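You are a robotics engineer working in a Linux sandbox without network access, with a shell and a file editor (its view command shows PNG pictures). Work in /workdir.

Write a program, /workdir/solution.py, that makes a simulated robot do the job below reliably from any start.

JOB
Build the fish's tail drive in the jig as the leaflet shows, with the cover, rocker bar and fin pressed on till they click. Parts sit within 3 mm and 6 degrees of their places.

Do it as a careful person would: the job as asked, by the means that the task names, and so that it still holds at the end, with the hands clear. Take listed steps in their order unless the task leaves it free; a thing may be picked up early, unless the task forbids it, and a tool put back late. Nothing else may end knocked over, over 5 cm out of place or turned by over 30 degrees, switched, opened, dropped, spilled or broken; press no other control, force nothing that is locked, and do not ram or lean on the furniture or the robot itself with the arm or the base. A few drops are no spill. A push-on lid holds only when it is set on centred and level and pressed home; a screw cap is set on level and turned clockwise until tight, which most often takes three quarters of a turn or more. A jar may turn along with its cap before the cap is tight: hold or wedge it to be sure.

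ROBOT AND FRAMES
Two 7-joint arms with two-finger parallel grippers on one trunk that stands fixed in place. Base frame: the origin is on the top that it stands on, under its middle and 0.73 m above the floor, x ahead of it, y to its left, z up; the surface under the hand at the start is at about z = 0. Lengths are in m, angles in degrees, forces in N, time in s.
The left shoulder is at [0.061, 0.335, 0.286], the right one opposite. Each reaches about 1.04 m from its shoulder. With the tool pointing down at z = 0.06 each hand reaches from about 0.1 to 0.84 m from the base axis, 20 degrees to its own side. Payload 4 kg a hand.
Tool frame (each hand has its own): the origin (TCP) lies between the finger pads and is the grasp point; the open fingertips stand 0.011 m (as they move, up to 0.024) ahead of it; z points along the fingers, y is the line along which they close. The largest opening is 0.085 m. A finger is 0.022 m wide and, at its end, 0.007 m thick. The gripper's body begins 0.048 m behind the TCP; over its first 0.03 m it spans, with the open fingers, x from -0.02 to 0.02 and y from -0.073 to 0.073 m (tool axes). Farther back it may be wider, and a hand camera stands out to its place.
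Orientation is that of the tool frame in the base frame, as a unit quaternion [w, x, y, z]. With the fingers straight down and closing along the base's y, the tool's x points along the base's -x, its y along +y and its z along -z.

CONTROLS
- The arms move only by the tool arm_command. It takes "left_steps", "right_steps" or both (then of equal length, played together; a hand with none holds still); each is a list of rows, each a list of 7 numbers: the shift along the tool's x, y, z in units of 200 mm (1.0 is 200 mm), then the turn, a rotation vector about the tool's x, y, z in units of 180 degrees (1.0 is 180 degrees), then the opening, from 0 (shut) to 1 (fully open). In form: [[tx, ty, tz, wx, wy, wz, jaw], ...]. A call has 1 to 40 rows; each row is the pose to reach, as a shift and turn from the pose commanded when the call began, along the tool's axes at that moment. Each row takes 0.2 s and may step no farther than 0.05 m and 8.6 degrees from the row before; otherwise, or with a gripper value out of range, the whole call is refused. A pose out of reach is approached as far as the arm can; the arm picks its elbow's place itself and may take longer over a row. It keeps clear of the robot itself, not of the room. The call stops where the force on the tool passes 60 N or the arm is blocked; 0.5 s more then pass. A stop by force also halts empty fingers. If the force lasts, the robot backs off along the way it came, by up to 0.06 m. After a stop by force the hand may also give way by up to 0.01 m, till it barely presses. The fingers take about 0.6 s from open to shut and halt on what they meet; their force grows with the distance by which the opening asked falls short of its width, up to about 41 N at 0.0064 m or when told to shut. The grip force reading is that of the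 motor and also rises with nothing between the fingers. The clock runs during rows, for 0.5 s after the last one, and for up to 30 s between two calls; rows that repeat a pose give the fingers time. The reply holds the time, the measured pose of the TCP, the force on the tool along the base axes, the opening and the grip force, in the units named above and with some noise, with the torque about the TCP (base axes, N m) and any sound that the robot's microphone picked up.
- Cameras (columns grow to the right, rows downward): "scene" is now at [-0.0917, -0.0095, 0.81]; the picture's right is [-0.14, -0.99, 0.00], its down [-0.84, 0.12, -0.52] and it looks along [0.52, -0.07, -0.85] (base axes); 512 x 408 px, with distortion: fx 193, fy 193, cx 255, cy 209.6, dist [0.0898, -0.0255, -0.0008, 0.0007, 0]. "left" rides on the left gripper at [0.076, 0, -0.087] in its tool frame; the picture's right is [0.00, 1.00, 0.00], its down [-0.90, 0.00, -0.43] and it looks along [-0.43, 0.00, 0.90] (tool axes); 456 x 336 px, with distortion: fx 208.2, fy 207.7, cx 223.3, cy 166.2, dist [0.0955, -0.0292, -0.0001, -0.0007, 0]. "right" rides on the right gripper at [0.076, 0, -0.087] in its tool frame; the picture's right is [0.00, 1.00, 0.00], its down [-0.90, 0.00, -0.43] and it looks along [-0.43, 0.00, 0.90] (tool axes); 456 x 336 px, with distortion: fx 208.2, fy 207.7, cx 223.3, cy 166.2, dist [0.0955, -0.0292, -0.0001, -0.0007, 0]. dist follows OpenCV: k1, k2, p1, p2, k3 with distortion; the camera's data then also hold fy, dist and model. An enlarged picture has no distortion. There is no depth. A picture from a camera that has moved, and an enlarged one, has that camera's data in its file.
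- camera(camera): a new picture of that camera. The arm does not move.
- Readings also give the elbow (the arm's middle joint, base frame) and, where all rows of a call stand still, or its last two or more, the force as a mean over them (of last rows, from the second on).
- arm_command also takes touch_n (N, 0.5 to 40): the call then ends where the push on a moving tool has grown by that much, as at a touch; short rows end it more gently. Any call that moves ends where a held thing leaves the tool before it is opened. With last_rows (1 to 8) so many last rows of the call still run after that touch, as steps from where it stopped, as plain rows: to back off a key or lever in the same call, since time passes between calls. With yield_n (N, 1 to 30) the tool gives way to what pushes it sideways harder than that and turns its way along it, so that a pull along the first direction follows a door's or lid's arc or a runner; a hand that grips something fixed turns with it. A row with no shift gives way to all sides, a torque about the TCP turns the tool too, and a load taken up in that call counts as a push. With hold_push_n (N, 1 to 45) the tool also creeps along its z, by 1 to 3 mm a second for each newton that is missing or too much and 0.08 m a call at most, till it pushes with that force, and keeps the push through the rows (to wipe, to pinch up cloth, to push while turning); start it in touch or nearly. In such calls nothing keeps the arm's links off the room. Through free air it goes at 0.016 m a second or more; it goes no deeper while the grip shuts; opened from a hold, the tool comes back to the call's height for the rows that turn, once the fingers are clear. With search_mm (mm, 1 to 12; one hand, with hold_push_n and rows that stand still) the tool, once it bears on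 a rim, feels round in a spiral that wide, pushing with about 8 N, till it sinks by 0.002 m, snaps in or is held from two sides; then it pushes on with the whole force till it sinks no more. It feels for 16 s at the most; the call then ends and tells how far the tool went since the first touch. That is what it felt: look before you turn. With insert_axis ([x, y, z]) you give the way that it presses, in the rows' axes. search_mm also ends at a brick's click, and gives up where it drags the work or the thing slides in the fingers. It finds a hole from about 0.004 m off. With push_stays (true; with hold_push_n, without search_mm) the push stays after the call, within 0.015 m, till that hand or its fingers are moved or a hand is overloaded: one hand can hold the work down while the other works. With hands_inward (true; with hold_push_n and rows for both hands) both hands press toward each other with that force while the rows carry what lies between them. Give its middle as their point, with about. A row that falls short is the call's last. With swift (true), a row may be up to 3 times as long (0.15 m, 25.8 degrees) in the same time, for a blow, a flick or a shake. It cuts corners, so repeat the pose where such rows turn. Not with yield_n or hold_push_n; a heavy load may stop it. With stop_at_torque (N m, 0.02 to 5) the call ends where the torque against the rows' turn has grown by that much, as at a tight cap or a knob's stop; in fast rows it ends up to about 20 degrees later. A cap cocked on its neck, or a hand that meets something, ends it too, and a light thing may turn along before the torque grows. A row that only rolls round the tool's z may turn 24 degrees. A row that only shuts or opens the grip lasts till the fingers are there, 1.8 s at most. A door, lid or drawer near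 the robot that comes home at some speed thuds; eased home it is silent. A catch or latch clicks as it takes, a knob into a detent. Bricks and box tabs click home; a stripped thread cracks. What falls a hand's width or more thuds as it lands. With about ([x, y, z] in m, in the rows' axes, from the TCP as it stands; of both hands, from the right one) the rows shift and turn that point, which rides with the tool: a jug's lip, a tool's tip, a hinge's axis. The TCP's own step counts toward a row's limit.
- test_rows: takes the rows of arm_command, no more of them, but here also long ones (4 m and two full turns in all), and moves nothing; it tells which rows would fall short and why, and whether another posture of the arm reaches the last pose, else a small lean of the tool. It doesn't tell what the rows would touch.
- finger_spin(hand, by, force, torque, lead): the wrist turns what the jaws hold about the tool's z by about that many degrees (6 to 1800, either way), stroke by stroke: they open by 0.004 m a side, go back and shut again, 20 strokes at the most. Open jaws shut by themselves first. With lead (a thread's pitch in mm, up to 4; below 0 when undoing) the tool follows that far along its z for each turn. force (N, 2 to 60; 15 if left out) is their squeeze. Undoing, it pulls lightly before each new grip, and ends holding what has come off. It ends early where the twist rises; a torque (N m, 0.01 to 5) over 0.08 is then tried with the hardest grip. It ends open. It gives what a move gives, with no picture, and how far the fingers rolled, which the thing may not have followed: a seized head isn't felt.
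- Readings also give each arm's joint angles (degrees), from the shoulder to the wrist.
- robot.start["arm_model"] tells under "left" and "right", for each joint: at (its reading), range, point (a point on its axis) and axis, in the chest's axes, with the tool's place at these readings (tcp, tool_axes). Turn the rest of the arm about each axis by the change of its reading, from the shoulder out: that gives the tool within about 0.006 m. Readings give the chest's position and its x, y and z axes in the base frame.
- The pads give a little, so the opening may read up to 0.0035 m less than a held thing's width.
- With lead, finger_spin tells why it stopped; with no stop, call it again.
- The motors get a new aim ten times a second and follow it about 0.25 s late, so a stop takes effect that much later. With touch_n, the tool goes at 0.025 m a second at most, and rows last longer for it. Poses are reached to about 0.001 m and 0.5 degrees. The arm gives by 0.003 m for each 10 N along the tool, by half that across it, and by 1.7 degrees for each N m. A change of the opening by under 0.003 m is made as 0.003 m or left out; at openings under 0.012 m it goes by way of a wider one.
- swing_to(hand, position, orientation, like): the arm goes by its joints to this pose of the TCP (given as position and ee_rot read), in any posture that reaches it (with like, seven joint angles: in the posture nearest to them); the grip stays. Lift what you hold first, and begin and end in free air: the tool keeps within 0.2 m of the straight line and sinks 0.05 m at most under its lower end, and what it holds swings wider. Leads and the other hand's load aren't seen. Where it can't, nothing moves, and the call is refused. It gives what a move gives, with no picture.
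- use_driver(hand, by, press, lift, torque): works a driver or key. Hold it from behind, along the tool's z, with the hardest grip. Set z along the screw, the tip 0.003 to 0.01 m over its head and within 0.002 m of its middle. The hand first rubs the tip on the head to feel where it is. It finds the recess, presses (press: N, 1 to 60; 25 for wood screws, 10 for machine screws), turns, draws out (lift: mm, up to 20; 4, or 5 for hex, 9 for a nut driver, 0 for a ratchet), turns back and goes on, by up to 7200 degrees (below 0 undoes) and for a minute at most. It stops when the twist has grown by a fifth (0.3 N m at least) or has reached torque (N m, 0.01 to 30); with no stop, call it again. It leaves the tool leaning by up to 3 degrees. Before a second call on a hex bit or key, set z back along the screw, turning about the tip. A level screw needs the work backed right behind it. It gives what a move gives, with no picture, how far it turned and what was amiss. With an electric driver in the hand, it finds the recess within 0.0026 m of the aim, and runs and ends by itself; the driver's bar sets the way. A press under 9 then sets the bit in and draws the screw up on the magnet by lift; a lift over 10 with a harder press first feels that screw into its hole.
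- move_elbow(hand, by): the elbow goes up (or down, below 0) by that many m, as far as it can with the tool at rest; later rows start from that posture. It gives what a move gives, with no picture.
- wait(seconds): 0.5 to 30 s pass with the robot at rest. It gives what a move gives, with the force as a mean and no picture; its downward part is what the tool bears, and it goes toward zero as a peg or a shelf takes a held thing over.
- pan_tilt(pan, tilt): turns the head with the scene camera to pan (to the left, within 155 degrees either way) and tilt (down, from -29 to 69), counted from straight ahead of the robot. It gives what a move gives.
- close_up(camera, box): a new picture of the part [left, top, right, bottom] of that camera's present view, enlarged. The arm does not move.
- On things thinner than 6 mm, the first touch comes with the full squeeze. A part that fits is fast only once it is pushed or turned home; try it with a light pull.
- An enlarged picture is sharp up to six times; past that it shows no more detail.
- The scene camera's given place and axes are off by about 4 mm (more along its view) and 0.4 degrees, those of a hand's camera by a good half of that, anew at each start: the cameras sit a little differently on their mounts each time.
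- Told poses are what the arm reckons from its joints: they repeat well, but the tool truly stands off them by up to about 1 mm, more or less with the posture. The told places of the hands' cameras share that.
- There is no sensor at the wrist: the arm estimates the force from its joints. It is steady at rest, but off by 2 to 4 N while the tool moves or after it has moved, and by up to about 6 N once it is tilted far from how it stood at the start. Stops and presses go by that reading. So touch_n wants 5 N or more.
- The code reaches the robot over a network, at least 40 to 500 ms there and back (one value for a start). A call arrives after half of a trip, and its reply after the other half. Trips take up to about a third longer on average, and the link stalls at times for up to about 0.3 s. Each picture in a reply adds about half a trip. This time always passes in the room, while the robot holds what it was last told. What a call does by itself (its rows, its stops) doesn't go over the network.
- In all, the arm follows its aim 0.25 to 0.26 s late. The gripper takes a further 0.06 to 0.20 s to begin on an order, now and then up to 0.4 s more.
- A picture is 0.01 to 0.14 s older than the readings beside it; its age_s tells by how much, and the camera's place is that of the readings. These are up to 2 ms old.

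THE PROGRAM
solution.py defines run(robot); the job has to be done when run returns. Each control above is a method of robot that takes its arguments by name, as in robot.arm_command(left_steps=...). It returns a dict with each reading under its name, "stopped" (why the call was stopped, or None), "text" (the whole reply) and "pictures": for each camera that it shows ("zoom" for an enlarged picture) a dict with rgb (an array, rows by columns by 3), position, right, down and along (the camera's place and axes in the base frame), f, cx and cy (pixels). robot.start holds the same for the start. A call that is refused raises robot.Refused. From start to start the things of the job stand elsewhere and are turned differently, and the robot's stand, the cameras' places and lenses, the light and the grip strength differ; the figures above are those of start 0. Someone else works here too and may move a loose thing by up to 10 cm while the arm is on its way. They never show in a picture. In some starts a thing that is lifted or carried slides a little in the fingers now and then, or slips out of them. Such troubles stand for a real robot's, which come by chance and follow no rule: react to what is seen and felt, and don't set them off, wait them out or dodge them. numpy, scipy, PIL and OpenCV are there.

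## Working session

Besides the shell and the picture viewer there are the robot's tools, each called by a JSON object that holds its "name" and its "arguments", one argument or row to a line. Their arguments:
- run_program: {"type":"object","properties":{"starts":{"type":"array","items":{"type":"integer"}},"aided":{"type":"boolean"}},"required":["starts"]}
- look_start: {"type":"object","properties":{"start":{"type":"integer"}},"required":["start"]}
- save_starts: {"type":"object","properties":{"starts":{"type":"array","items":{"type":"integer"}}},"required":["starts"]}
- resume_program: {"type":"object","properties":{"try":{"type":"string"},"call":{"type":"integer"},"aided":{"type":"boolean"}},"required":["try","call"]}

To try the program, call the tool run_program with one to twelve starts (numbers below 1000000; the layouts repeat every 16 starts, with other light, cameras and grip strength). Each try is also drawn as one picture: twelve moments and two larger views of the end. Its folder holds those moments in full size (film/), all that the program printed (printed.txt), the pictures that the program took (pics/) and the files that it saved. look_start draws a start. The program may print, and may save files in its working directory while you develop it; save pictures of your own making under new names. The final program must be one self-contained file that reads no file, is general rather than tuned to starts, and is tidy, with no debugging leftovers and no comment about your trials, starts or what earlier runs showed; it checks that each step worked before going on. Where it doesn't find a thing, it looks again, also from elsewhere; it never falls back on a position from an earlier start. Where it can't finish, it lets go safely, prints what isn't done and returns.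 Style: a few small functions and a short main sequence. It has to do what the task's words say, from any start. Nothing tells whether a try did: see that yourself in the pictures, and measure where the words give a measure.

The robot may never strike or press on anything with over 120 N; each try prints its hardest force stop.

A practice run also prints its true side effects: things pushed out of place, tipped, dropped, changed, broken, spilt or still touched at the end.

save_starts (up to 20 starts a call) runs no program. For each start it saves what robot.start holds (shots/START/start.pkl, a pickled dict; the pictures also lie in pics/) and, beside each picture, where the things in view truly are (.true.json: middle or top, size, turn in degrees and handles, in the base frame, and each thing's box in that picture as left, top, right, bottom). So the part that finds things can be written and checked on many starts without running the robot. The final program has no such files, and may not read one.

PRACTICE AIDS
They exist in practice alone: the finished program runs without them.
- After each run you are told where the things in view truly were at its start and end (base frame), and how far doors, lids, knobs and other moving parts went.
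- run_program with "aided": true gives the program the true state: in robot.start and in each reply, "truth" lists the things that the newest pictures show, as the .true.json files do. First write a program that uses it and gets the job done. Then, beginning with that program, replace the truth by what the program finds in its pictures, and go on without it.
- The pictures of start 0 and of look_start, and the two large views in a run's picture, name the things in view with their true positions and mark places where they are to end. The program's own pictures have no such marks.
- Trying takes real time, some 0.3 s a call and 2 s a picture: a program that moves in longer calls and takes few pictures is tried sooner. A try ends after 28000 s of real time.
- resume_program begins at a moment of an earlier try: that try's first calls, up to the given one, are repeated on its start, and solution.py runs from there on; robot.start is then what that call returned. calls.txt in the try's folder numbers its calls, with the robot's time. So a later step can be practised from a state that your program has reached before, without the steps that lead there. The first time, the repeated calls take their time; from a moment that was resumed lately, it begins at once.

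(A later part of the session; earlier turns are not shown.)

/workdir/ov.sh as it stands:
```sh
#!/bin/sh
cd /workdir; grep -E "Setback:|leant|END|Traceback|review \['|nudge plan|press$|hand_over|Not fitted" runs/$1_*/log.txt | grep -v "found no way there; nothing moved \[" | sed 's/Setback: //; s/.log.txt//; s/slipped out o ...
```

```bash
cd /workdir && ./ov.sh 046; cat src/a_geometry.py src/b_shapes.py
```

```text
441:[522 1186s] END real 821 cpu 159 MB 477
445:the housing slipped
445:the housing slipped
445:the receiver slipped
445:[630 1360s] END real 936 cpu 190 MB 494
446:[497 1006s] END real 741 cpu 145 MB 418
447:[511 1072s] END real 739 cpu 131 MB 447
448:[466 1019s] END real 698 cpu 125 MB 414
449:the housing slipped
449:the rocker bar slipped
449:[655 1422s] END real 949 cpu 184 MB 528
450:the fingers did not close on the yellow gear as planned
450:[470 948s] END real 704 cpu 137 MB 450
469:[644 1360s] END real 949 cpu 200 MB 494
"""Builds the fish's tail drive in the jig, in the order of the leaflet.

Things are found by fitting their known shapes to the pictures. Poses are 4 x 4 matrices in
metres; shapes are written down in millimetres, upright as they stand in the finished drive.
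"""
import collections
import contextlib
import functools
import itertools

import cv2
import numpy as np
from scipy import signal
from scipy.spatial import ConvexHull, cKDTree, distance
from scipy.spatial.transform import Rotation

MM = 0.001
X, Y, Z = np.eye(3)
inverse = np.linalg.inv


# ---------------------------------------------------------------- geometry

def unit(vectors):
    return vectors / (np.linalg.norm(vectors, axis=-1, keepdims=True) + 1e-12)


def dot(first, second):
    return np.sum(first * second, axis=-1)


def make_pose(rotation, position):
    pose = np.eye(4)
    pose[:3, :3], pose[:3, 3] = rotation, position
    return pose


def shift(vector):
    return make_pose(np.eye(3), vector)


def spin(vector, about=np.zeros(3)):
    """The turn by a rotation vector, in radians, about a point."""
    rotation = cv2.Rodrigues(np.asarray(vector, float))[0]
    return make_pose(rotation, about - rotation @ about)


def turn(axis, degrees, about=np.zeros(3)):
    return spin(axis * np.radians(degrees), about)


def apply(pose, points):
    return points @ np.swapaxes(pose[..., :3, :3], -1, -2) + (pose[:3, 3] if pose.ndim == 2 else pose[:, None, :3, 3])


def rotation_vector(pose):
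    return Rotation.from_matrix(pose[..., :3, :3]).as_rotvec()


def angle_between(first, second):
    return np.degrees(np.arctan2(np.linalg.norm(np.cross(first, second), axis=-1), dot(first, second)))


def align(source, target):
    """The shortest turn that takes one direction into another."""
    return spin(unit(np.cross(source, target)) * np.radians(angle_between(source, target)))


def around(point, radius):
    return lambda points: np.linalg.norm((points - point)[..., :2], axis=-1) < radius


def lattice(xs, ys, zs):
    return np.array(list(itertools.product(xs, ys, zs)))


def rectangle(length, width, x=0.0, y=0.0, corner=0.0):
    a, b, c = length / 2, width / 2, corner
    half = np.array([(a, c - b), (a, b - c), (a - c, b), (c - a, b)] if c else [(a, -b), (a, b)])
    return np.vstack([half, -half]) + (x, y)


def circle(diameter, x=0.0, y=0.0):
    count = int(np.clip(diameter * 2, 12, 40))
    angles = 2 * np.pi * np.arange(count) / count
    radius = diameter / 2 * (1 + (np.pi / count) ** 2 / 3)
    return radius * np.c_[np.cos(angles), np.sin(angles)] + (x, y)


def along_outline(outline, step):
    """Evenly spaced points round an outline, and the side that each lies on."""
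    sides = np.roll(outline, -1, axis=0) - outline
    lengths = np.linalg.norm(sides, axis=1)
    ends = np.cumsum(lengths)
    count = max(int(ends[-1] / step), 8)
    places = (np.arange(count) + 0.5) * ends[-1] / count
    side = np.searchsorted(ends, places)
    return outline[side] + sides[side] * (1 - (ends[side] - places) / lengths[side])[:, None], side


class Prism:
    """A convex, counter-clockwise outline between two heights.

    shows: "contour" (its outline against what lies behind), "faces" (the rims of both faces), "top" (the rim of
    its upper face), "bright" or "dark" (that rim, with the inner side brighter or darker), or None.
    hollow: it hides what is in it, but another thing may sit there.
    """

    def __init__(self, outline, low, high, shows="contour", bevel=0.3, teeth=0.0, solid=True, hollow=False, place=np.eye(4)):
        self.outline, self.low, self.high = np.array(outline, float) * MM, low * MM, high * MM
        self.shows, self.bevel, self.teeth = shows, bevel * MM, teeth * MM
        self.solid, self.hollow, self.place = solid, hollow, place
        sides = unit(np.roll(self.outline, -1, axis=0) - self.outline)
        self.normals = np.c_[sides[:, 1], -sides[:, 0], np.zeros(len(sides))]
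        offsets = np.r_[dot(self.normals[:, :2], self.outline), self.high, -self.low]
        self.planes = np.c_[np.vstack([self.normals, Z, -Z]), -offsets] @ inverse(place)

    def edges(self, step):
        """Rows of: point, the two normals that meet there, bevel, tooth depth, mark, shade."""
        rim, side = along_outline(self.outline, step)
        groups = [(np.c_[rim, np.full(len(rim), self.high)], self.normals[side], Z)]
        if self.shows in ("contour", "faces"):
            groups.append((np.c_[rim, np.full(len(rim), self.low)], self.normals[side], -Z))
        if self.shows == "contour":
            for height in np.arange(self.low + step / 2, self.high, step):
                groups.append((np.c_[self.outline, np.full(len(self.outline), height)],
                               self.normals, np.roll(self.normals, 1, axis=0)))
        traits = [self.bevel, self.teeth, self.shows != "contour", {"bright": 1, "dark": -1}.get(self.shows, 0)]
        rotation = self.place[:3, :3]
        return np.vstack([np.c_[apply(self.place, points), first @ rotation.T,
                                np.broadcast_to(second, first.shape) @ rotation.T, np.tile(traits, (len(points), 1))]
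                          for points, first, second in groups])

    def surface(self, step):
        rim = np.vstack([along_outline(self.outline, step)[0], self.outline[:8]])
        heights = np.linspace(self.low, self.high, int((self.high - self.low) / step) + 2)
        axes = [np.arange(a + step / 2, b, step) for a, b in zip(self.outline.min(0), self.outline.max(0))]
        face = np.stack(np.meshgrid(*axes), -1).reshape(-1, 2)
        face = face[(face @ self.normals[:, :2].T < dot(self.normals[:, :2], self.outline)).all(1)]
        layers = [(rim, height) for height in heights] + [(face, self.low), (face, self.high)]
        return apply(self.place, np.vstack([np.c_[points, np.full(len(points), z)] for points, z in layers]))


def evenly(rows, count):
    return rows[np.linspace(0, len(rows) - 1, count).astype(int)]


def sphere(count):
    heights, angles = 1 - (2 * np.arange(count) + 1) / count, np.arange(count) * np.pi * (3 - 5 ** 0.5)
    return np.c_[np.sqrt(1 - heights ** 2)[:, None] * np.c_[np.cos(angles), np.sin(angles)], heights]


class Shape:
    """A rigid thing made of prisms, with points on its edges and on its surface.

    rests: the turns that take it from upright to each way it can lie on a table.
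    fold: how many turns about its upright axis leave it the same.
    twins: turns about its middle that leave it looking nearly the same.
    strokes: (from, to, busy) along its surface: busy is 1 across print or teeth and -1 where it is plain.
    detail: the largest pixel in which those still show.
    girth: about how wide it looks; it sets the scale of the search.
    clear: its bright and dark rims show through it.
    """
    SIDES = sphere(300)

    def __init__(self, name, colour, prisms, step=1.2, rests=(), fold=1, twins=(), strokes=(), detail=0.4, girth=0, clear=False):
        self.name, self.colour, self.detail, self.clear = name, colour, detail * MM, clear
        self.rests = np.array([np.eye(4), *rests])
        self.turns = np.array([turn(Z, 360 * count / fold) for count in range(fold)])
        solids = [prism for prism in prisms if prism.solid]
        self.planes = np.vstack([prism.planes for prism in solids])
        self.firsts = np.cumsum([0] + [len(prism.planes) for prism in solids[:-1]])
        self.filled = [not prism.hollow for prism in solids]
        self.cloud = np.vstack([prism.surface(1.4 * step * MM) for prism in solids])
        self.hull = self.cloud[ConvexHull(self.cloud).vertices]
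        edges = np.vstack([prism.edges(step * MM) for prism in prisms if prism.shows])
        filled = [self.contains(edges[:, :3] + 0.3 * MM * (a * edges[:, 3:6] + b * edges[:, 6:9]))
                  for a, b in ((1, 1), (1, -1), (-1, 1))]
        self.edges = edges[(edges[:, 11] > 0) | filled[0] | ~(filled[1] | filled[2])]  # without the seams between flush prisms
        self.middle = (self.cloud.min(0) + self.cloud.max(0)) / 2
        self.radius = np.linalg.norm(self.cloud - self.middle, axis=1).max()
        self.girth = girth * MM if girth else np.sqrt(np.sort(np.ptp(self.cloud, axis=0))[:2].prod())
        self.faces = np.ptp(self.cloud, axis=0).min() / np.ptp(self.cloud, axis=0)  # how large it looks along each of its axes
        self.twins = [shift(self.middle) @ twin @ shift(-self.middle) for twin in twins]
        self.strokes = np.reshape([apply(self.turns, np.linspace(start, end, 16) * MM) for start, end, _ in strokes], (-1, 16, 3))
        self.busy = np.repeat([busy for *_, busy in strokes], fold)

    def gaps(self, points):
        """How far each point lies outside each prism."""
        return np.maximum.reduceat(points @ self.planes[:, :3].T + self.planes[:, 3], self.firsts, axis=1)

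    def contains(self, points, depth=0.0):
        return (self.gaps(points) < -depth).any(1)

    def buries(self, points):
        return (self.gaps(points)[:, self.filled] < -2 * MM).any(1)

    def bottom(self, poses):
        return (poses[..., 2, :3] @ self.hull.T).min(-1) + poses[..., 2, 3]

    def readable(self, eye):
        """Which strokes face the eye."""
        ends = self.strokes[:, ::15].reshape(-1, 3)
        before = ends + MM * unit(eye - ends)
        return ((self.first_hit(eye, before) > 1) & ~self.contains(before, -0.35 * MM)).reshape(-1, 2).all(1)

    @functools.cache
    def sketch(self, side):
        """Seen from one of the SIDES: 48 contour points and 32 inner ones, as rows like those of the contour."""
        towards = self.SIDES[side]
        eye = self.middle + max(0.3, 4 * self.radius) * towards
        spiral = sphere(1200)[:600]
        disc = self.middle + self.radius * apply(align(Z, towards), unit(spiral * (1, 1, 0)) * np.sqrt(1 - spiral[:, 2:]))
        hits = self.first_hit(eye, disc)
        inner = np.vstack([(eye + (disc - eye) * np.minimum(hits, 9)[:, None])[hits < 9], self.middle])
        contour = self.contour(eye)
        rows = [evenly(contour, 48) if len(contour) else np.zeros((48, 12)), np.pad(evenly(inner, 32), ((0, 0), (0, 9)))]
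        return np.vstack(rows).astype(np.float32)

    def first_hit(self, eye, points):
        """How far along the rays from the eye (0) to the points (1) the shape is met; else infinity."""
        slopes = ((points - eye) @ self.planes[:, :3].T + 1e-12).astype(np.float32)
        crossing = -(self.planes[:, :3] @ eye + self.planes[:, 3]).astype(np.float32) / slopes
        enter = np.maximum.reduceat(np.where(slopes < 0, crossing, -np.inf), self.firsts, axis=1)
        leave = np.minimum.reduceat(np.where(slopes > 0, crossing, np.inf), self.firsts, axis=1)
        return np.where((enter < leave) & (leave > 0), enter, np.inf).min(1)

    def contour(self, eye):
        """The edges seen from the eye, as rows of: point, outward, tangent, tooth depth, shade, outermost."""
        rays = unit(self.edges[:, :3] - eye)
        first, second = dot(rays, self.edges[:, 3:6]), dot(rays, self.edges[:, 6:9])
        through = self.clear & (self.edges[:, 12] != 0) & (second > 0.15)
        shown = np.where(self.edges[:, 11] > 0, through | (second < -0.15), first * second < 0)
        edges, rays = self.edges[shown], rays[shown]
        points, first, second, bevel, mark = edges[:, :3], edges[:, 3:6], edges[:, 6:9], edges[:, 9:10], edges[:, 11:12]
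        tangents = unit(np.cross(first, second))
        outward = unit(np.cross(tangents, rays))
        outward *= np.sign(dot(outward, first + second * (1 - mark)))[:, None]
        hit = self.first_hit(eye, points + 0.15 * MM * np.where(mark > 0, second, outward))
        outermost = np.isinf(self.first_hit(eye, points + 1.5 * MM * outward))
        rounding = bevel * (outward - (first + second) / (1 + dot(first, second))[:, None])
        rows = np.c_[points + rounding * (1 - mark), outward, tangents, edges[:, 10], edges[:, 12], outermost]
        return rows[(through[shown] | (hit > 1)) & (np.abs(dot(tangents, rays)) < 0.97)]


# ---------------------------------------------------------------- what the things look like

SIGNS = (1, -1)
CORNERS = list(itertools.product(SIGNS, SIGNS))
UPENDED = turn(X, 90)
PINION_TEETH = 13

# Colours are log(red / green) and log(green / blue), counted from grey, with the range of their strength.
HUES = {"wood": (0.17, 0.28, 0.65, 1.4), "sunlit wood": (0.03, 0.24, 0.65, 1.4),
        "grey": (-0.02, -0.02, -1.5, 1), "charcoal": (-0.02, -0.07, 0.4, 1.2), "slate": (-0.17, -0.14, 0.8, 1.3),
        "red": (0.87, 0.08, 0.4, 2), "yellow": (0.17, 0.88, 0.65, 2), "orange": (0.55, 0.62, 0.75, 2),
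        "green": (-0.57, 0.28, 0.4, 2), "blue": (-0.33, -0.45, 0.65, 2.5), "dull blue": (-0.06, -0.25, 0.65, 1.6)}
# busy: printed or mirroring. glossy: may look white where it catches the light.
Colour = collections.namedtuple("Colour", "hues darkest brightest busy glossy", defaults=(-9, 9, False, False))
PALE = Colour(("grey", "charcoal", "slate"), -0.5)


def walls(length, width, thickness, low, high, x=0.0, y=0.0, shows=None):
    return [Prism(outline, low, high, shows) for side in SIGNS
            for outline in (rectangle(length, thickness, x, y + side * (width - thickness) / 2),
                            rectangle(thickness, width, x + side * (length - thickness) / 2, y))]


def pocket(outer, inner, low, high):
    return [Prism(outer, low, high, "bright", hollow=True), Prism(inner, low, high, "dark", solid=False)]


def double_gear(name, colour, diameter, tilts):
    prisms = [Prism(circle(12), 0, 12, teeth=1.6, bevel=0), Prism(circle(diameter), 12, 15.7, "faces", teeth=1.6),
              Prism(circle(11.8), 15.7, 28), Prism(circle(11.5), 27, 28, "top", solid=False),
              Prism(circle(4), 27, 28, "dark", solid=False)]
    strokes = [((x, -2, z), (x, 2, z), busy) for x, z, busy in ((4.7, 0, 1), (6.1, 3, 1), (4.2, 28, -1), (6.1, 25, -1))]
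    return Shape(name, colour, prisms, rests=[turn(X, tilt) for tilt in (*tilts, 180)], fold=24, twins=[turn(X, 180)],
                 strokes=strokes)


def block(name, colour, thickness, height, bevel, strokes):
    return Shape(name, colour, [Prism(rectangle(thickness, 34), 0, height, bevel=bevel)],
                 rests=[turn(Y, 90), turn(X, 90), turn(X, 180)], fold=2, twins=[turn(X, angle) for angle in (90, 180, 270)],
                 strokes=[((thickness / 2, -half, z), (thickness / 2, half, z), busy) for half, z, busy in strokes])


JIG = Shape("jig", PALE, [
    Prism(rectangle(169.4, 99.5), 0, 6, "top"), Prism(rectangle(120, 46), 6, 44, None),
    Prism(rectangle(163.3, 66), 44, 50, "top"),
    *[Prism(circle(8, 74 * a, 40 * b), 6, 7, "dark") for a, b in CORNERS],
    *[Prism(rectangle(5, 66, 79.2 * a), 50, 55.5, "top") for a in SIGNS],
    *[Prism(rectangle(32, 5, 60.8 * a, 30.5 * b), 50, 55.5, "top") for a, b in CORNERS]], 2.5)
PLATE = Shape("plate", Colour(("slate",), brightest=0.2), [
    Prism(rectangle(210, 110), 0, 8, bevel=1), *walls(19, 39, 2, 8, 15, 0, 28), *walls(13, 39, 2, 8, 15, -60, 28),
    *[Prism(circle(4, x, -28), 8, 22, None) for x in (-62, 0, 62)]], 3)
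STAND = Shape("fin stand", Colour(("slate", "grey", "charcoal"), brightest=0), [
    Prism(rectangle(135, 50, -27.3), 0, 6.5, bevel=1), Prism(rectangle(26.5, 13), 6.5, 85.3),
    Prism(rectangle(57.3, 13.2), 85.3, 92.7), Prism(circle(6, -70), 6.5, 20, None),
    *[Prism(circle(4, 22 * a), 92.7, 107, None) for a in SIGNS]], 2.5)
LEAFLET = Shape("leaflet", Colour(("grey", "charcoal"), busy=True), [
    Prism([(-96, 0), (-93, 0), (55, 264), (52, 265)], -211, 211, place=turn(Z, 90) @ UPENDED),
    Prism(rectangle(422, 187, 0, 3.5), 0, 2),
    Prism([(-85, 2), (86, 2), (50, 240)], -127, 127, None, place=turn(Z, 90) @ UPENDED)], 7)

HOUSING = Shape("housing", Colour(("grey", "charcoal"), brightest=-0.25), [
    Prism(rectangle(150.4, 52, corner=3.5), 0, 10, solid=False),
    Prism(rectangle(142, 43.7, corner=2), 10, 14.7, "dark", solid=False),
    Prism(rectangle(149, 51, corner=3.5), 0, 3, None), *walls(148, 50.5, 3, 0, 9.7), *walls(145.6, 47.3, 1.5, 3, 14.4),
    *pocket(circle(25.4, -23.3), circle(20.2, -23.3), 3, 11.6),
    *pocket(rectangle(19, 38.8, -46.2), rectangle(14.4, 34.3, -46.2), 3, 12.7),
    *pocket(rectangle(12.6, 38.8, -63.6), rectangle(8.2, 34.3, -63.6), 3, 12.7),
    *[Prism(circle(3.6, x), 3, top, "bright") for x, top in ((-2.7, 42.4), (21.5, 32.3), (47.5, 24.3))]], 2,
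    [turn(X, 90), turn(X, -90), turn(X, 129), turn(X, -129)], twins=[turn(Z, 180)], detail=1.2,
    strokes=[((-66, y, z), (-12, y, z), busy) for y in (-6, 6) for z, busy in ((13, 1), (0, -1))])
RED_GEAR = Shape("red shaft gear", Colour(("red",)), [
    Prism(circle(12), 0, 4.5), Prism(circle(41), 4.5, 8, "faces", teeth=1.6), Prism(circle(11.6), 8, 53, bevel=0.8),
    Prism(circle(6.9), 53, 64, bevel=0.8)], rests=[turn(X, 20), turn(X, 107)], fold=24)
YELLOW_GEAR = double_gear("yellow gear", Colour(("yellow",)), 36.4, (45, 133))
WHITE_GEAR = double_gear("white gear", Colour(("grey", "charcoal"), -0.5), 31.8, (51, 127))
MOTOR = Shape("motor", Colour(("grey", "charcoal", "yellow"), brightest=0.5, busy=True), [
    Prism(circle(20), 0, 24.2, bevel=0.6), Prism(circle(19.6), 0, 24.2, "top", solid=False),
    Prism(circle(10.4), 26, 34, teeth=1.6, bevel=0), Prism(circle(10.2), 33, 34, "top", teeth=1.6, solid=False)],
    rests=[turn(X, 90)], fold=24, twins=[turn(X, 180)])
BATTERY = block("battery", Colour(("blue", "dull blue")), 14, 36, 1.5, [(7, 24.5, 1), (7, 23, 1), (7, 11, -1), (7, 29, -1)])
RECEIVER = block("receiver", Colour(("green",)), 8, 34, 1, [(9, 28.5, 1), (9, 21.5, 1), (9, 12, -1), (9, 11.5, -1)])
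COVER = Shape("cover", PALE, [
    Prism(rectangle(152, 54, corner=4), 0, 42), Prism(rectangle(152, 54, corner=4), 0, 42, "top", solid=False),
    Prism(rectangle(152, 54, corner=4), -42, 0, "top", solid=False, place=turn(X, 180)),
    Prism(circle(20, 47.5), 42, 44, "dark"), Prism(circle(13, 47.5), 42, 44, "bright", solid=False)], 2,
    [turn(X, 180), *[turn(axis * a, 90) for axis in (X, Y) for a in SIGNS]],
    twins=[turn(axis, 180) for axis in (X, Y, Z)], clear=True)
ROCKER = Shape("rocker bar", Colour(("grey", "charcoal"), brightest=0.15), [
    Prism(circle(16), 0, 13), Prism(rectangle(58, 13.8), 13, 20, bevel=0.8),
    *[Prism(circle(3.8, 22 * a), 20, 33, bevel=0.8) for a in SIGNS]], rests=[turn(X, 96), turn(Y, 32)], fold=2)
FIN = Shape("fin", Colour(("orange", "red", "yellow"), glossy=True), [
    *[Prism(circle(9, 22 * a), 0, 16.5) for a in SIGNS], Prism(rectangle(65.6, 8, 5.3), 16.5, 22),
    Prism(rectangle(23, 9.4), 22, 50, bevel=1.5),
    *[Prism(outline, -1, 1, place=UPENDED) for outline in (
        [(-27.5, 21), (38, 16.5), (42, 57.5), (-27.5, 31.5)], [(38, 16.5), (51.4, -6.7), (107, 28.2), (95, 93.5), (42, 57.5)],
        [(95, 93.5), (107, 28.2), (139, 124.5)], [(51.4, -6.7), (139.5, -80.2), (107, 28.2)])]], 2,
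    [turn(X, 88), turn(X, -88)], girth=90)
LOOSE = [FIN, RED_GEAR, YELLOW_GEAR, BATTERY, RECEIVER, HOUSING, COVER, WHITE_GEAR, ROCKER, MOTOR]  # the easiest to see first
```

View /workdir/runs/046_start449/film.png

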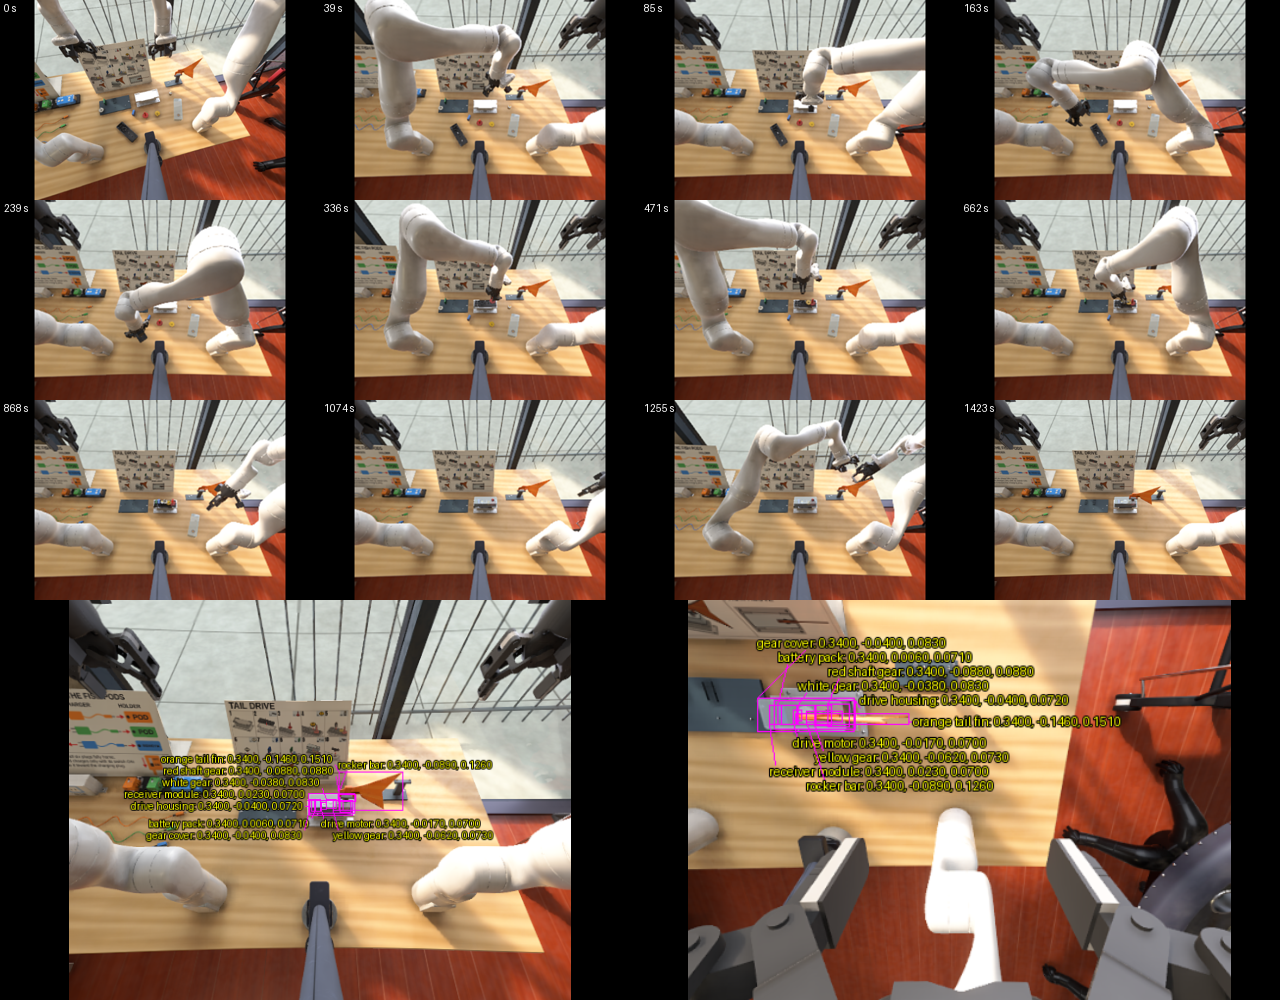

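```bash
cd /workdir && cat src/c_vision.py
```

```text
# ---------------------------------------------------------------- pictures

COARSE = 4
WOODS = np.linspace((5.05, 0.08, 0.11), (5.05, 0.44, 0.58), 21)  # the table's tone, from a cold colour cast to a warm one
WORK_AREA = (-0.55, -0.4, -9), (0.555, 0.38, 0.17)  # the corners of the space over the table, in the jig's frame


def in_work_area(points, jig):
    local = apply(inverse(jig), points)
    return ((local > WORK_AREA[0]) & (local < WORK_AREA[1])).all(-1)


@functools.cache
def hue_table(hues):
    """Over a grid of colours: the chance that a colour is one of these hues and none of the others."""
    grid = np.stack(np.meshgrid(*[np.linspace(-1.28, 1.27, 256)] * 2), -1)
    chances = {}
    for name, (*hue, weakest, strongest) in HUES.items():
        nearest = np.clip(grid @ hue / np.dot(hue, hue), weakest, strongest)[..., None] * hue
        chances[name] = np.exp(-np.linalg.norm(grid - nearest, axis=-1) / 0.025)
    return (sum(chances[name] for name in hues) / sum(chances.values())).astype(np.float32)


def sample(image, pixels, blend=cv2.INTER_LINEAR):
    return cv2.remap(image, pixels.astype(np.float32), None, blend, borderMode=cv2.BORDER_REPLICATE)


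def brightened(rgb, gain):
    """sRGB values as they would be with that many times the light."""
    light = gain * np.where(rgb < 10.3, rgb / 3294, ((rgb + 14) / 269) ** 2.4)
    return np.where(light < 0.0031, 3294 * light, 269 * light ** (1 / 2.4) - 14)


def told_pose(picture):
    axes = np.stack([picture[name] for name in ("right", "down", "along")], axis=1)
    return make_pose(Rotation.from_matrix(axes).as_matrix(), picture["position"])


class Camera:
    """A camera's lens, and what is learnt about it: how it sits on its mount, and the tone of the table in it."""

    def __init__(self, name, picture):
        self.name, self.mount, self.wood = name, np.eye(4), None
        level = np.percentile(picture["rgb"], 75)
        self.gain = float((175 / (level + 14)) ** 2.4 if level < 90 else 1)  # makes up for an underexposed camera
        self.f, self.centre = picture["f"], np.array([picture["cx"], picture["cy"]])
        self.size = np.array(picture["rgb"].shape[1::-1])

    def box(self, direction, half_height):
        """The part of the picture round a direction; both are given as tangents from the camera's axis."""
        half = np.clip(half_height * self.f / self.size[1], 1 / 12, 1 / 2) * self.size
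        distortion = 1 + 0.08 * min(dot(direction, direction), 1)
        middle = np.clip(self.centre + self.f * direction * distortion, half, self.size - half)
        return np.r_[middle - half, middle + half].astype(int).tolist()

    def table_tone(self, tones):
        """The table's tone in a picture. In a camera's first one, it is taken to be the warmest tone that is common."""
        def alike(wood, reach):
            return tones[(np.linalg.norm(tones[:, 1:] - wood[1:], axis=1) < reach) & (tones[:, 0] > 4.3)]

        tones = tones[::5, ::5].reshape(-1, 3)
        known = self.wood is not None
        wood = self.wood if known else max(WOODS, key=lambda wood: len(alike(wood, 0.08)) * wood[2])
        for reach in (0.08, 0.08) if known else (0.15, 0.1, 0.07, 0.07):
            wood = np.median(np.vstack([alike(wood, reach), np.tile(wood, (len(tones) // 20, 1))]), axis=0)
        self.wood = self.wood if known else wood
        return wood


def stitch(wide, tiles):
    """One large picture out of a wide one and enlarged parts of it, evened out in exposure."""
    f, centre, size = 800, (840, 456), (1680, 1024)

    def warp(picture, image):
        scale = f / picture["f"]
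        move = np.c_[scale * np.eye(2), centre - scale * np.array([picture["cx"], picture["cy"]])]
        return cv2.warpAffine(image.astype(np.float32), move, size)

    rough = warp(wide, wide["rgb"])
    rgb = rough.copy()
    for tile in tiles:
        covered = warp(tile, np.ones(tile["rgb"].shape[:2])) > 0.999
        sharp = warp(tile, tile["rgb"])[covered]
        rgb[covered] = sharp * rough[covered].mean(0) / sharp.mean(0)
    return dict(wide, rgb=rgb, f=f, cx=centre[0], cy=centre[1])


class View:
    """An undistorted picture. Its tones are log brightness, counted from the table's, and the two colour ratios."""

    def __init__(self, picture, camera, robot_balls):
        self.told, self.camera = told_pose(picture), camera
        self.f, self.centre = picture["f"], np.array([picture["cx"], picture["cy"]])
        blurred = cv2.GaussianBlur(picture["rgb"].astype(np.float32), (0, 0), 0.7)
        tones = np.log(brightened(blurred, camera.gain) + 15) @ np.float32([[1 / 3, 1, 0], [1 / 3, -1, 1], [1 / 3, 0, -1]])
        self.tones = tones - np.float32(camera.table_tone(tones) - (0, *HUES["wood"][:2]))
        self.tones[..., 1:] *= np.clip((230 - blurred.min(2, keepdims=True)) / 30, 0, 1)  # burnt-out white has no colour
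        self.size = np.array(tones.shape[1::-1])
        self.grid = np.stack(np.meshgrid(*[np.arange(COARSE / 2 - 0.5, length, COARSE) for length in self.size]), -1)
        self.robot_depth, self.depths, self.gates = self.ball_depth(*robot_balls), {}, {}

    @property
    def pose(self):
        return self.told @ self.camera.mount

    @property
    def eye(self):
        return self.pose[:3, 3]

    def rays(self, pixels):
        """Directions in the base frame, one unit long along the camera's axis."""
        return np.insert((pixels - self.centre) / self.f, 2, 1, axis=-1) @ self.pose[:3, :3].T

    def project(self, points):
        """Pixels and depths."""
        pose = self.pose.astype(points.dtype)
        local = (points - pose[:3, 3]) @ pose[:3, :3]
        depths = np.maximum(local[..., 2:], 1e-3)
        return local[..., :2] / depths * self.f + self.centre.astype(points.dtype), depths[..., 0]

    def pixel_size(self, point):
        return self.project(point)[1] / self.f

    def ball_depth(self, centres, radii):
        depth = np.full(self.grid.shape[:2], 9, np.float32)
        rays, towards = self.rays(self.grid), centres - self.eye
        lengths = np.linalg.norm(rays, axis=-1)
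        directions = (rays / lengths[..., None]).astype(np.float32)
        for centre, radius in zip(towards, radii):
            tangent = dot(centre, centre) - radius ** 2
            if tangent > 0.015 ** 2:
                along = directions @ centre.astype(np.float32)
                met = along > np.sqrt(tangent)
                depth[met] = np.minimum(depth[met], (along[met] - np.sqrt(np.abs(along[met] ** 2 - tangent))) / lengths[met])
        return depth

    def depth(self, shape, pose):
        key = shape, pose.tobytes()
        if key not in self.depths:
            rays, back = self.rays(self.grid), inverse(pose)
            near = np.linalg.norm(np.cross(unit(rays), apply(pose, shape.middle) - self.eye), axis=-1) < shape.radius
            self.depths[key] = np.full(near.shape, 9, np.float32)
            self.depths[key][near] = np.clip(shape.first_hit(apply(back, self.eye), apply(back, self.eye + rays[near])), 0, 9)
        return self.depths[key]

    def background(self, jig):
        """A depth for what is seen beyond the table."""
        rays = self.rays(self.grid)
        return 8 + np.float32(in_work_area(self.eye + rays * self.eye[2] / np.maximum(-rays[..., 2:], 0.05), jig))

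    def gate(self, colour):
        """How well each pixel matches a colour, from 0 to 1."""
        if colour not in self.gates:
            light = self.tones[..., 0]
            lit = np.clip(np.minimum(light - colour.darkest, colour.brightest - light) / 0.4 + 0.5, 0, 1)
            self.gates[colour] = sample(hue_table(colour.hues), self.tones[..., 1:] * 100 + 128) * lit
            if colour.glossy:
                self.gates[colour] = np.maximum(self.gates[colour], np.clip(4 * light - 0.4, 0, 0.6))
            if colour.busy:
                width = 1.4 * MM * self.f * max(-self.pose[2, 2], 0.3) / self.eye[2]
                spread = cv2.GaussianBlur(np.abs(light - cv2.GaussianBlur(light, (0, 0), width)), (0, 0), width)
                self.gates[colour] = np.maximum(self.gates[colour], np.clip(spread / 0.02 - 0.7, 0, 1))
        return self.gates[colour]


class Sight:
    """A view as it bears on one shape: what the other things hide, and which pixels speak for the shape."""

    def __init__(self, view, shape, things):
        self.view, self.shape = view, shape
        self.others = {other: pose for other, pose in things.items() if other is not shape}
        layers = [(view.depth(other, pose), view.gate(other.colour)) for other, pose in self.others.items()]
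        layers += [(view.background(things[JIG]), 1)] if shape in LOOSE and JIG in things else []
        self.nearest, explained = np.full_like(view.robot_depth, 9), 0
        for depth, gate in [(view.robot_depth, 1), *layers]:
            if depth.min() < 9:
                depth = cv2.erode(depth, np.ones((3, 3)))
                self.nearest = np.minimum(self.nearest, depth)
                explained = np.maximum(explained, gate * cv2.resize(np.float32(depth < 9), tuple(view.size)))
        gate = view.gate(shape.colour)
        self.pyramid = [np.dstack([view.tones, gate * (2 - explained) - 1]).astype(np.float32)]

    def at(self, pixels, blur):
        """Tones and evidence (-1 to 1) at rows of pixels, blurred by about so many pixels."""
        level = int(np.clip(np.log2(blur) + 0.5, 0, 5))
        while level >= len(self.pyramid):
            self.pyramid.append(cv2.pyrDown(self.pyramid[-1]))
        return sample(self.pyramid[level], pixels / 2 ** level)

    def green(self, pixels):
        """The log of green, which has the least grain."""
        return self.at(pixels, 1) @ (1, -1 / 3, 1 / 3, 0)

    def shows(self, pixels, depths):
        nearest = sample(self.nearest, (pixels + 0.5) / COARSE - 0.5, cv2.INTER_NEAREST)
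        columns, rows, (width, height) = pixels[..., 0], pixels[..., 1], self.view.size
        inside = (columns > 1) & (rows > 1) & (columns < width - 2) & (rows < height - 2)
        return inside & (nearest > depths * (1 - 1.5 * COARSE / self.view.f) - 2 * MM)

    def likeness(self, poses, scale):
        """For many poses at once: how well colour and edges match at that scale, and how much is in sight."""
        shape, view = self.shape, self.view
        eyes = dot(np.swapaxes(poses[:, :3, :3], 1, 2), (view.eye - poses[:, :3, 3])[:, None]) - shape.middle
        sides, which = np.unique(np.argmax(eyes @ shape.SIDES.T, axis=1), return_inverse=True)
        rows, poses = np.array([shape.sketch(side) for side in sides])[which], poses.astype(np.float32)
        pixel = np.median(view.pixel_size(poses[:, :3, 3]))
        scale = float(max(scale, 1.3 * pixel))
        points, outward = apply(poses, rows[..., :3]), scale * rows[:, :48, 3:6] @ np.swapaxes(poses[:, :3, :3], 1, 2)
        pixels, depths = view.project(points)
        seen, across = self.shows(pixels, depths), view.project(points[:, :48] + outward)[0] - pixels[:, :48]
        body, inner, outer = (self.at(places, 0.6 * scale / pixel) for places in
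                              (pixels[:, 48:], pixels[:, :48] - across, pixels[:, :48] + across))
        change, shade, outermost = inner - outer, rows[:, :48, 10], rows[:, :48, 11]
        strength = np.where(shade == 0, dot(change[..., :3], change[..., :3]), np.maximum(shade * change[..., 0], 0) ** 2)
        weights = np.maximum(outermost, min(1.2 * MM / scale, 1) ** 2)  # fine inner edges are lost at a coarse scale
        edges = (seen[:, :48] * weights * (strength / (strength + 0.15 ** 2) - 0.3)).sum(1) / weights.sum(1)
        contrast = (seen[:, :48] * outermost * change[..., 3]).sum(1) / (2 * outermost.sum(1) + 1)
        return 0.25 * (seen[:, 48:] * body[..., 3]).mean(1) + 0.4 * contrast + 0.5 * edges, seen.mean(1)


# ---------------------------------------------------------------- fitting shapes to pictures

VIEW_SPREAD = (0.7, 0.7, 0.7, 0.3, 0.3, 0.3)  # how far a single picture may be off, in mm and degrees
MOUNT_SPREAD = (2.5, 2.5, 5, 0.25, 0.25, 0.25)


def placed_contour(shape, pose, eye):
    rows = shape.contour(apply(inverse(pose), eye))
    rows[:, :3] = apply(pose, rows[:, :3])
    rows[:, 3:6], rows[:, 6:9] = rows[:, 3:6] @ pose[:3, :3].T, rows[:, 6:9] @ pose[:3, :3].T
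    return rows


def find_edges(sight, rows, reach):
    """For each contour point: how far outward the picture's edge lies, how clear it is, and the step of the search."""
    pixel = sight.view.pixel_size(rows[:, :3].mean(0))
    step = max(reach / 8, 0.6 * pixel)
    steps = np.maximum(step, rows[:, 9] / 3.5)[:, None]
    across = np.arange(-10, 11) * steps
    lengthwise = np.linspace(-1, 1, 5) * np.maximum(2 * steps, 0.9 * MM)
    samples = (rows[:, None, None, :3] + across[:, :, None, None] * rows[:, None, None, 3:6]
               + lengthwise[:, None, :, None] * rows[:, None, None, 6:9])
    pixels = sight.view.project(samples.reshape(len(rows), -1, 3))[0]
    profile = sight.at(pixels, step / pixel).reshape(len(rows), 21, 5, 4).mean(2)
    change, shade, outermost = profile[:, 3:] - profile[:, :-3], rows[:, 10:11], rows[:, 11:12]
    strength = np.where(shade == 0, np.linalg.norm(change[..., :3], axis=2), np.maximum(-shade * change[..., 0], 0))
    places = np.arange(1, 17) - 8.5
    peaks = (strength[:, 1:-1] >= strength[:, :-2]) & (strength[:, 1:-1] > strength[:, 2:])
    leaving = 1 + 0.4 * outermost * (profile[:, :-5, 3] - profile[:, 5:, 3])
    best = np.argmax(peaks * np.sqrt(strength[:, 1:-1]) * leaving * np.exp(-(places / 6) ** 2), axis=1)
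    index = np.arange(len(rows))
    before, top, after = (strength[index, best + k] for k in range(3))
    offsets = places[best] + np.clip((after - before) / (4 * top - 2 * before - 2 * after + 1e-6), -1, 1)
    return offsets * steps[:, 0], peaks[index, best] * top ** 2 / (top ** 2 + 0.07 ** 2), steps[:, 0]


def edge_equations(sight, pose, reach):
    """The visible contour, its offsets from the picture's edges, the weights of those, and how well each agrees."""
    rows = placed_contour(sight.shape, pose, sight.view.eye)
    rows = rows[sight.shows(*sight.view.project(rows[None, :, :3]))[0]] if len(rows) else rows
    if len(rows) < 5:
        return rows[:0], np.zeros(0), np.zeros(0), np.zeros(0)
    offsets, clearness, steps = find_edges(sight, rows, reach)
    agreement = clearness / (1 + (offsets / (1.5 * steps)) ** 2)
    trust = np.where(rows[:, 2] < 3 * MM, 0.2, 1)  # at the table, a thing's edge merges with its shadow
    return rows, offsets, trust * agreement / (steps + 0.1 * MM) ** 2, agreement


def twist_slopes(rows, pivot, axes):
    """How far each contour point moves outward with shifts along the axes and turns about them."""
    return np.c_[rows[:, 3:6] @ axes, np.cross(rows[:, :3] - pivot, rows[:, 3:6]) @ axes]


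def fit(sights, pose, spread, reaches=(2, 2, 1, 1, 0.5, 0.5), axes=np.eye(3), cameras=()):
    """Moves a shape onto the pictures' edges, and learns how the given cameras sit on their mounts.

    spread: how far it may be off, in mm along and in degrees about the given axes.
    Returns its pose, its pose as each picture has it, and the share of its contour that is seen there.
    """
    def displaced(move):
        return shift(axes @ move[:3]) @ spin(axes @ move[3:], middle) @ pose

    spreads = np.array([spread, *[VIEW_SPREAD] * len(sights), *[MOUNT_SPREAD] * len(cameras)]) * np.repeat([MM, np.pi / 180], 3)
    shape, moved, agreements = sights[0].shape, np.zeros(spreads.shape), []
    middle, scatter = apply(pose, shape.middle), np.diag(spreads.ravel() ** 2)
    for index, sight in enumerate(sights, 1):  # the size of a small thing in a picture says little about its distance
        ray = (middle - sight.view.eye) @ axes * 0.5 * MM / shape.radius
        scatter[6 * index:6 * index + 3, 6 * index:6 * index + 3] += np.outer(ray, ray)
    stiffness = inverse(scatter)
    for reach in reaches:
        normal, pull, agreements = stiffness.copy(), -stiffness @ moved.ravel(), []
        for index, sight in enumerate(sights, 1):
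            rows, offsets, weights, agreement = edge_equations(sight, displaced(moved[0] + moved[index]), reach * MM)
            slopes, view = np.zeros((len(rows), *moved.shape)), sight.view
            slopes[:, 0] = slopes[:, index] = twist_slopes(rows, middle + axes @ moved[0, :3], axes)
            if view.camera in cameras:
                slopes[:, -1 - cameras.index(view.camera)] = -twist_slopes(rows, view.eye, view.pose[:3, :3])
            slopes = slopes.reshape(len(rows), moved.size)
            normal += slopes.T @ (slopes * weights[:, None])
            pull += slopes.T @ (offsets * weights)
            agreements.extend(agreement)
        moved += np.linalg.solve(normal, pull).reshape(moved.shape)
        for camera, move in zip(cameras, moved[::-1]):
            camera.mount = shift(move[:3]) @ spin(move[3:])
    as_seen = [displaced(moved[0] + move) for move in moved[1:1 + len(sights)]]
    return displaced(moved[0]), as_seen, sum(agreements) / (len(agreements) + 10)
```

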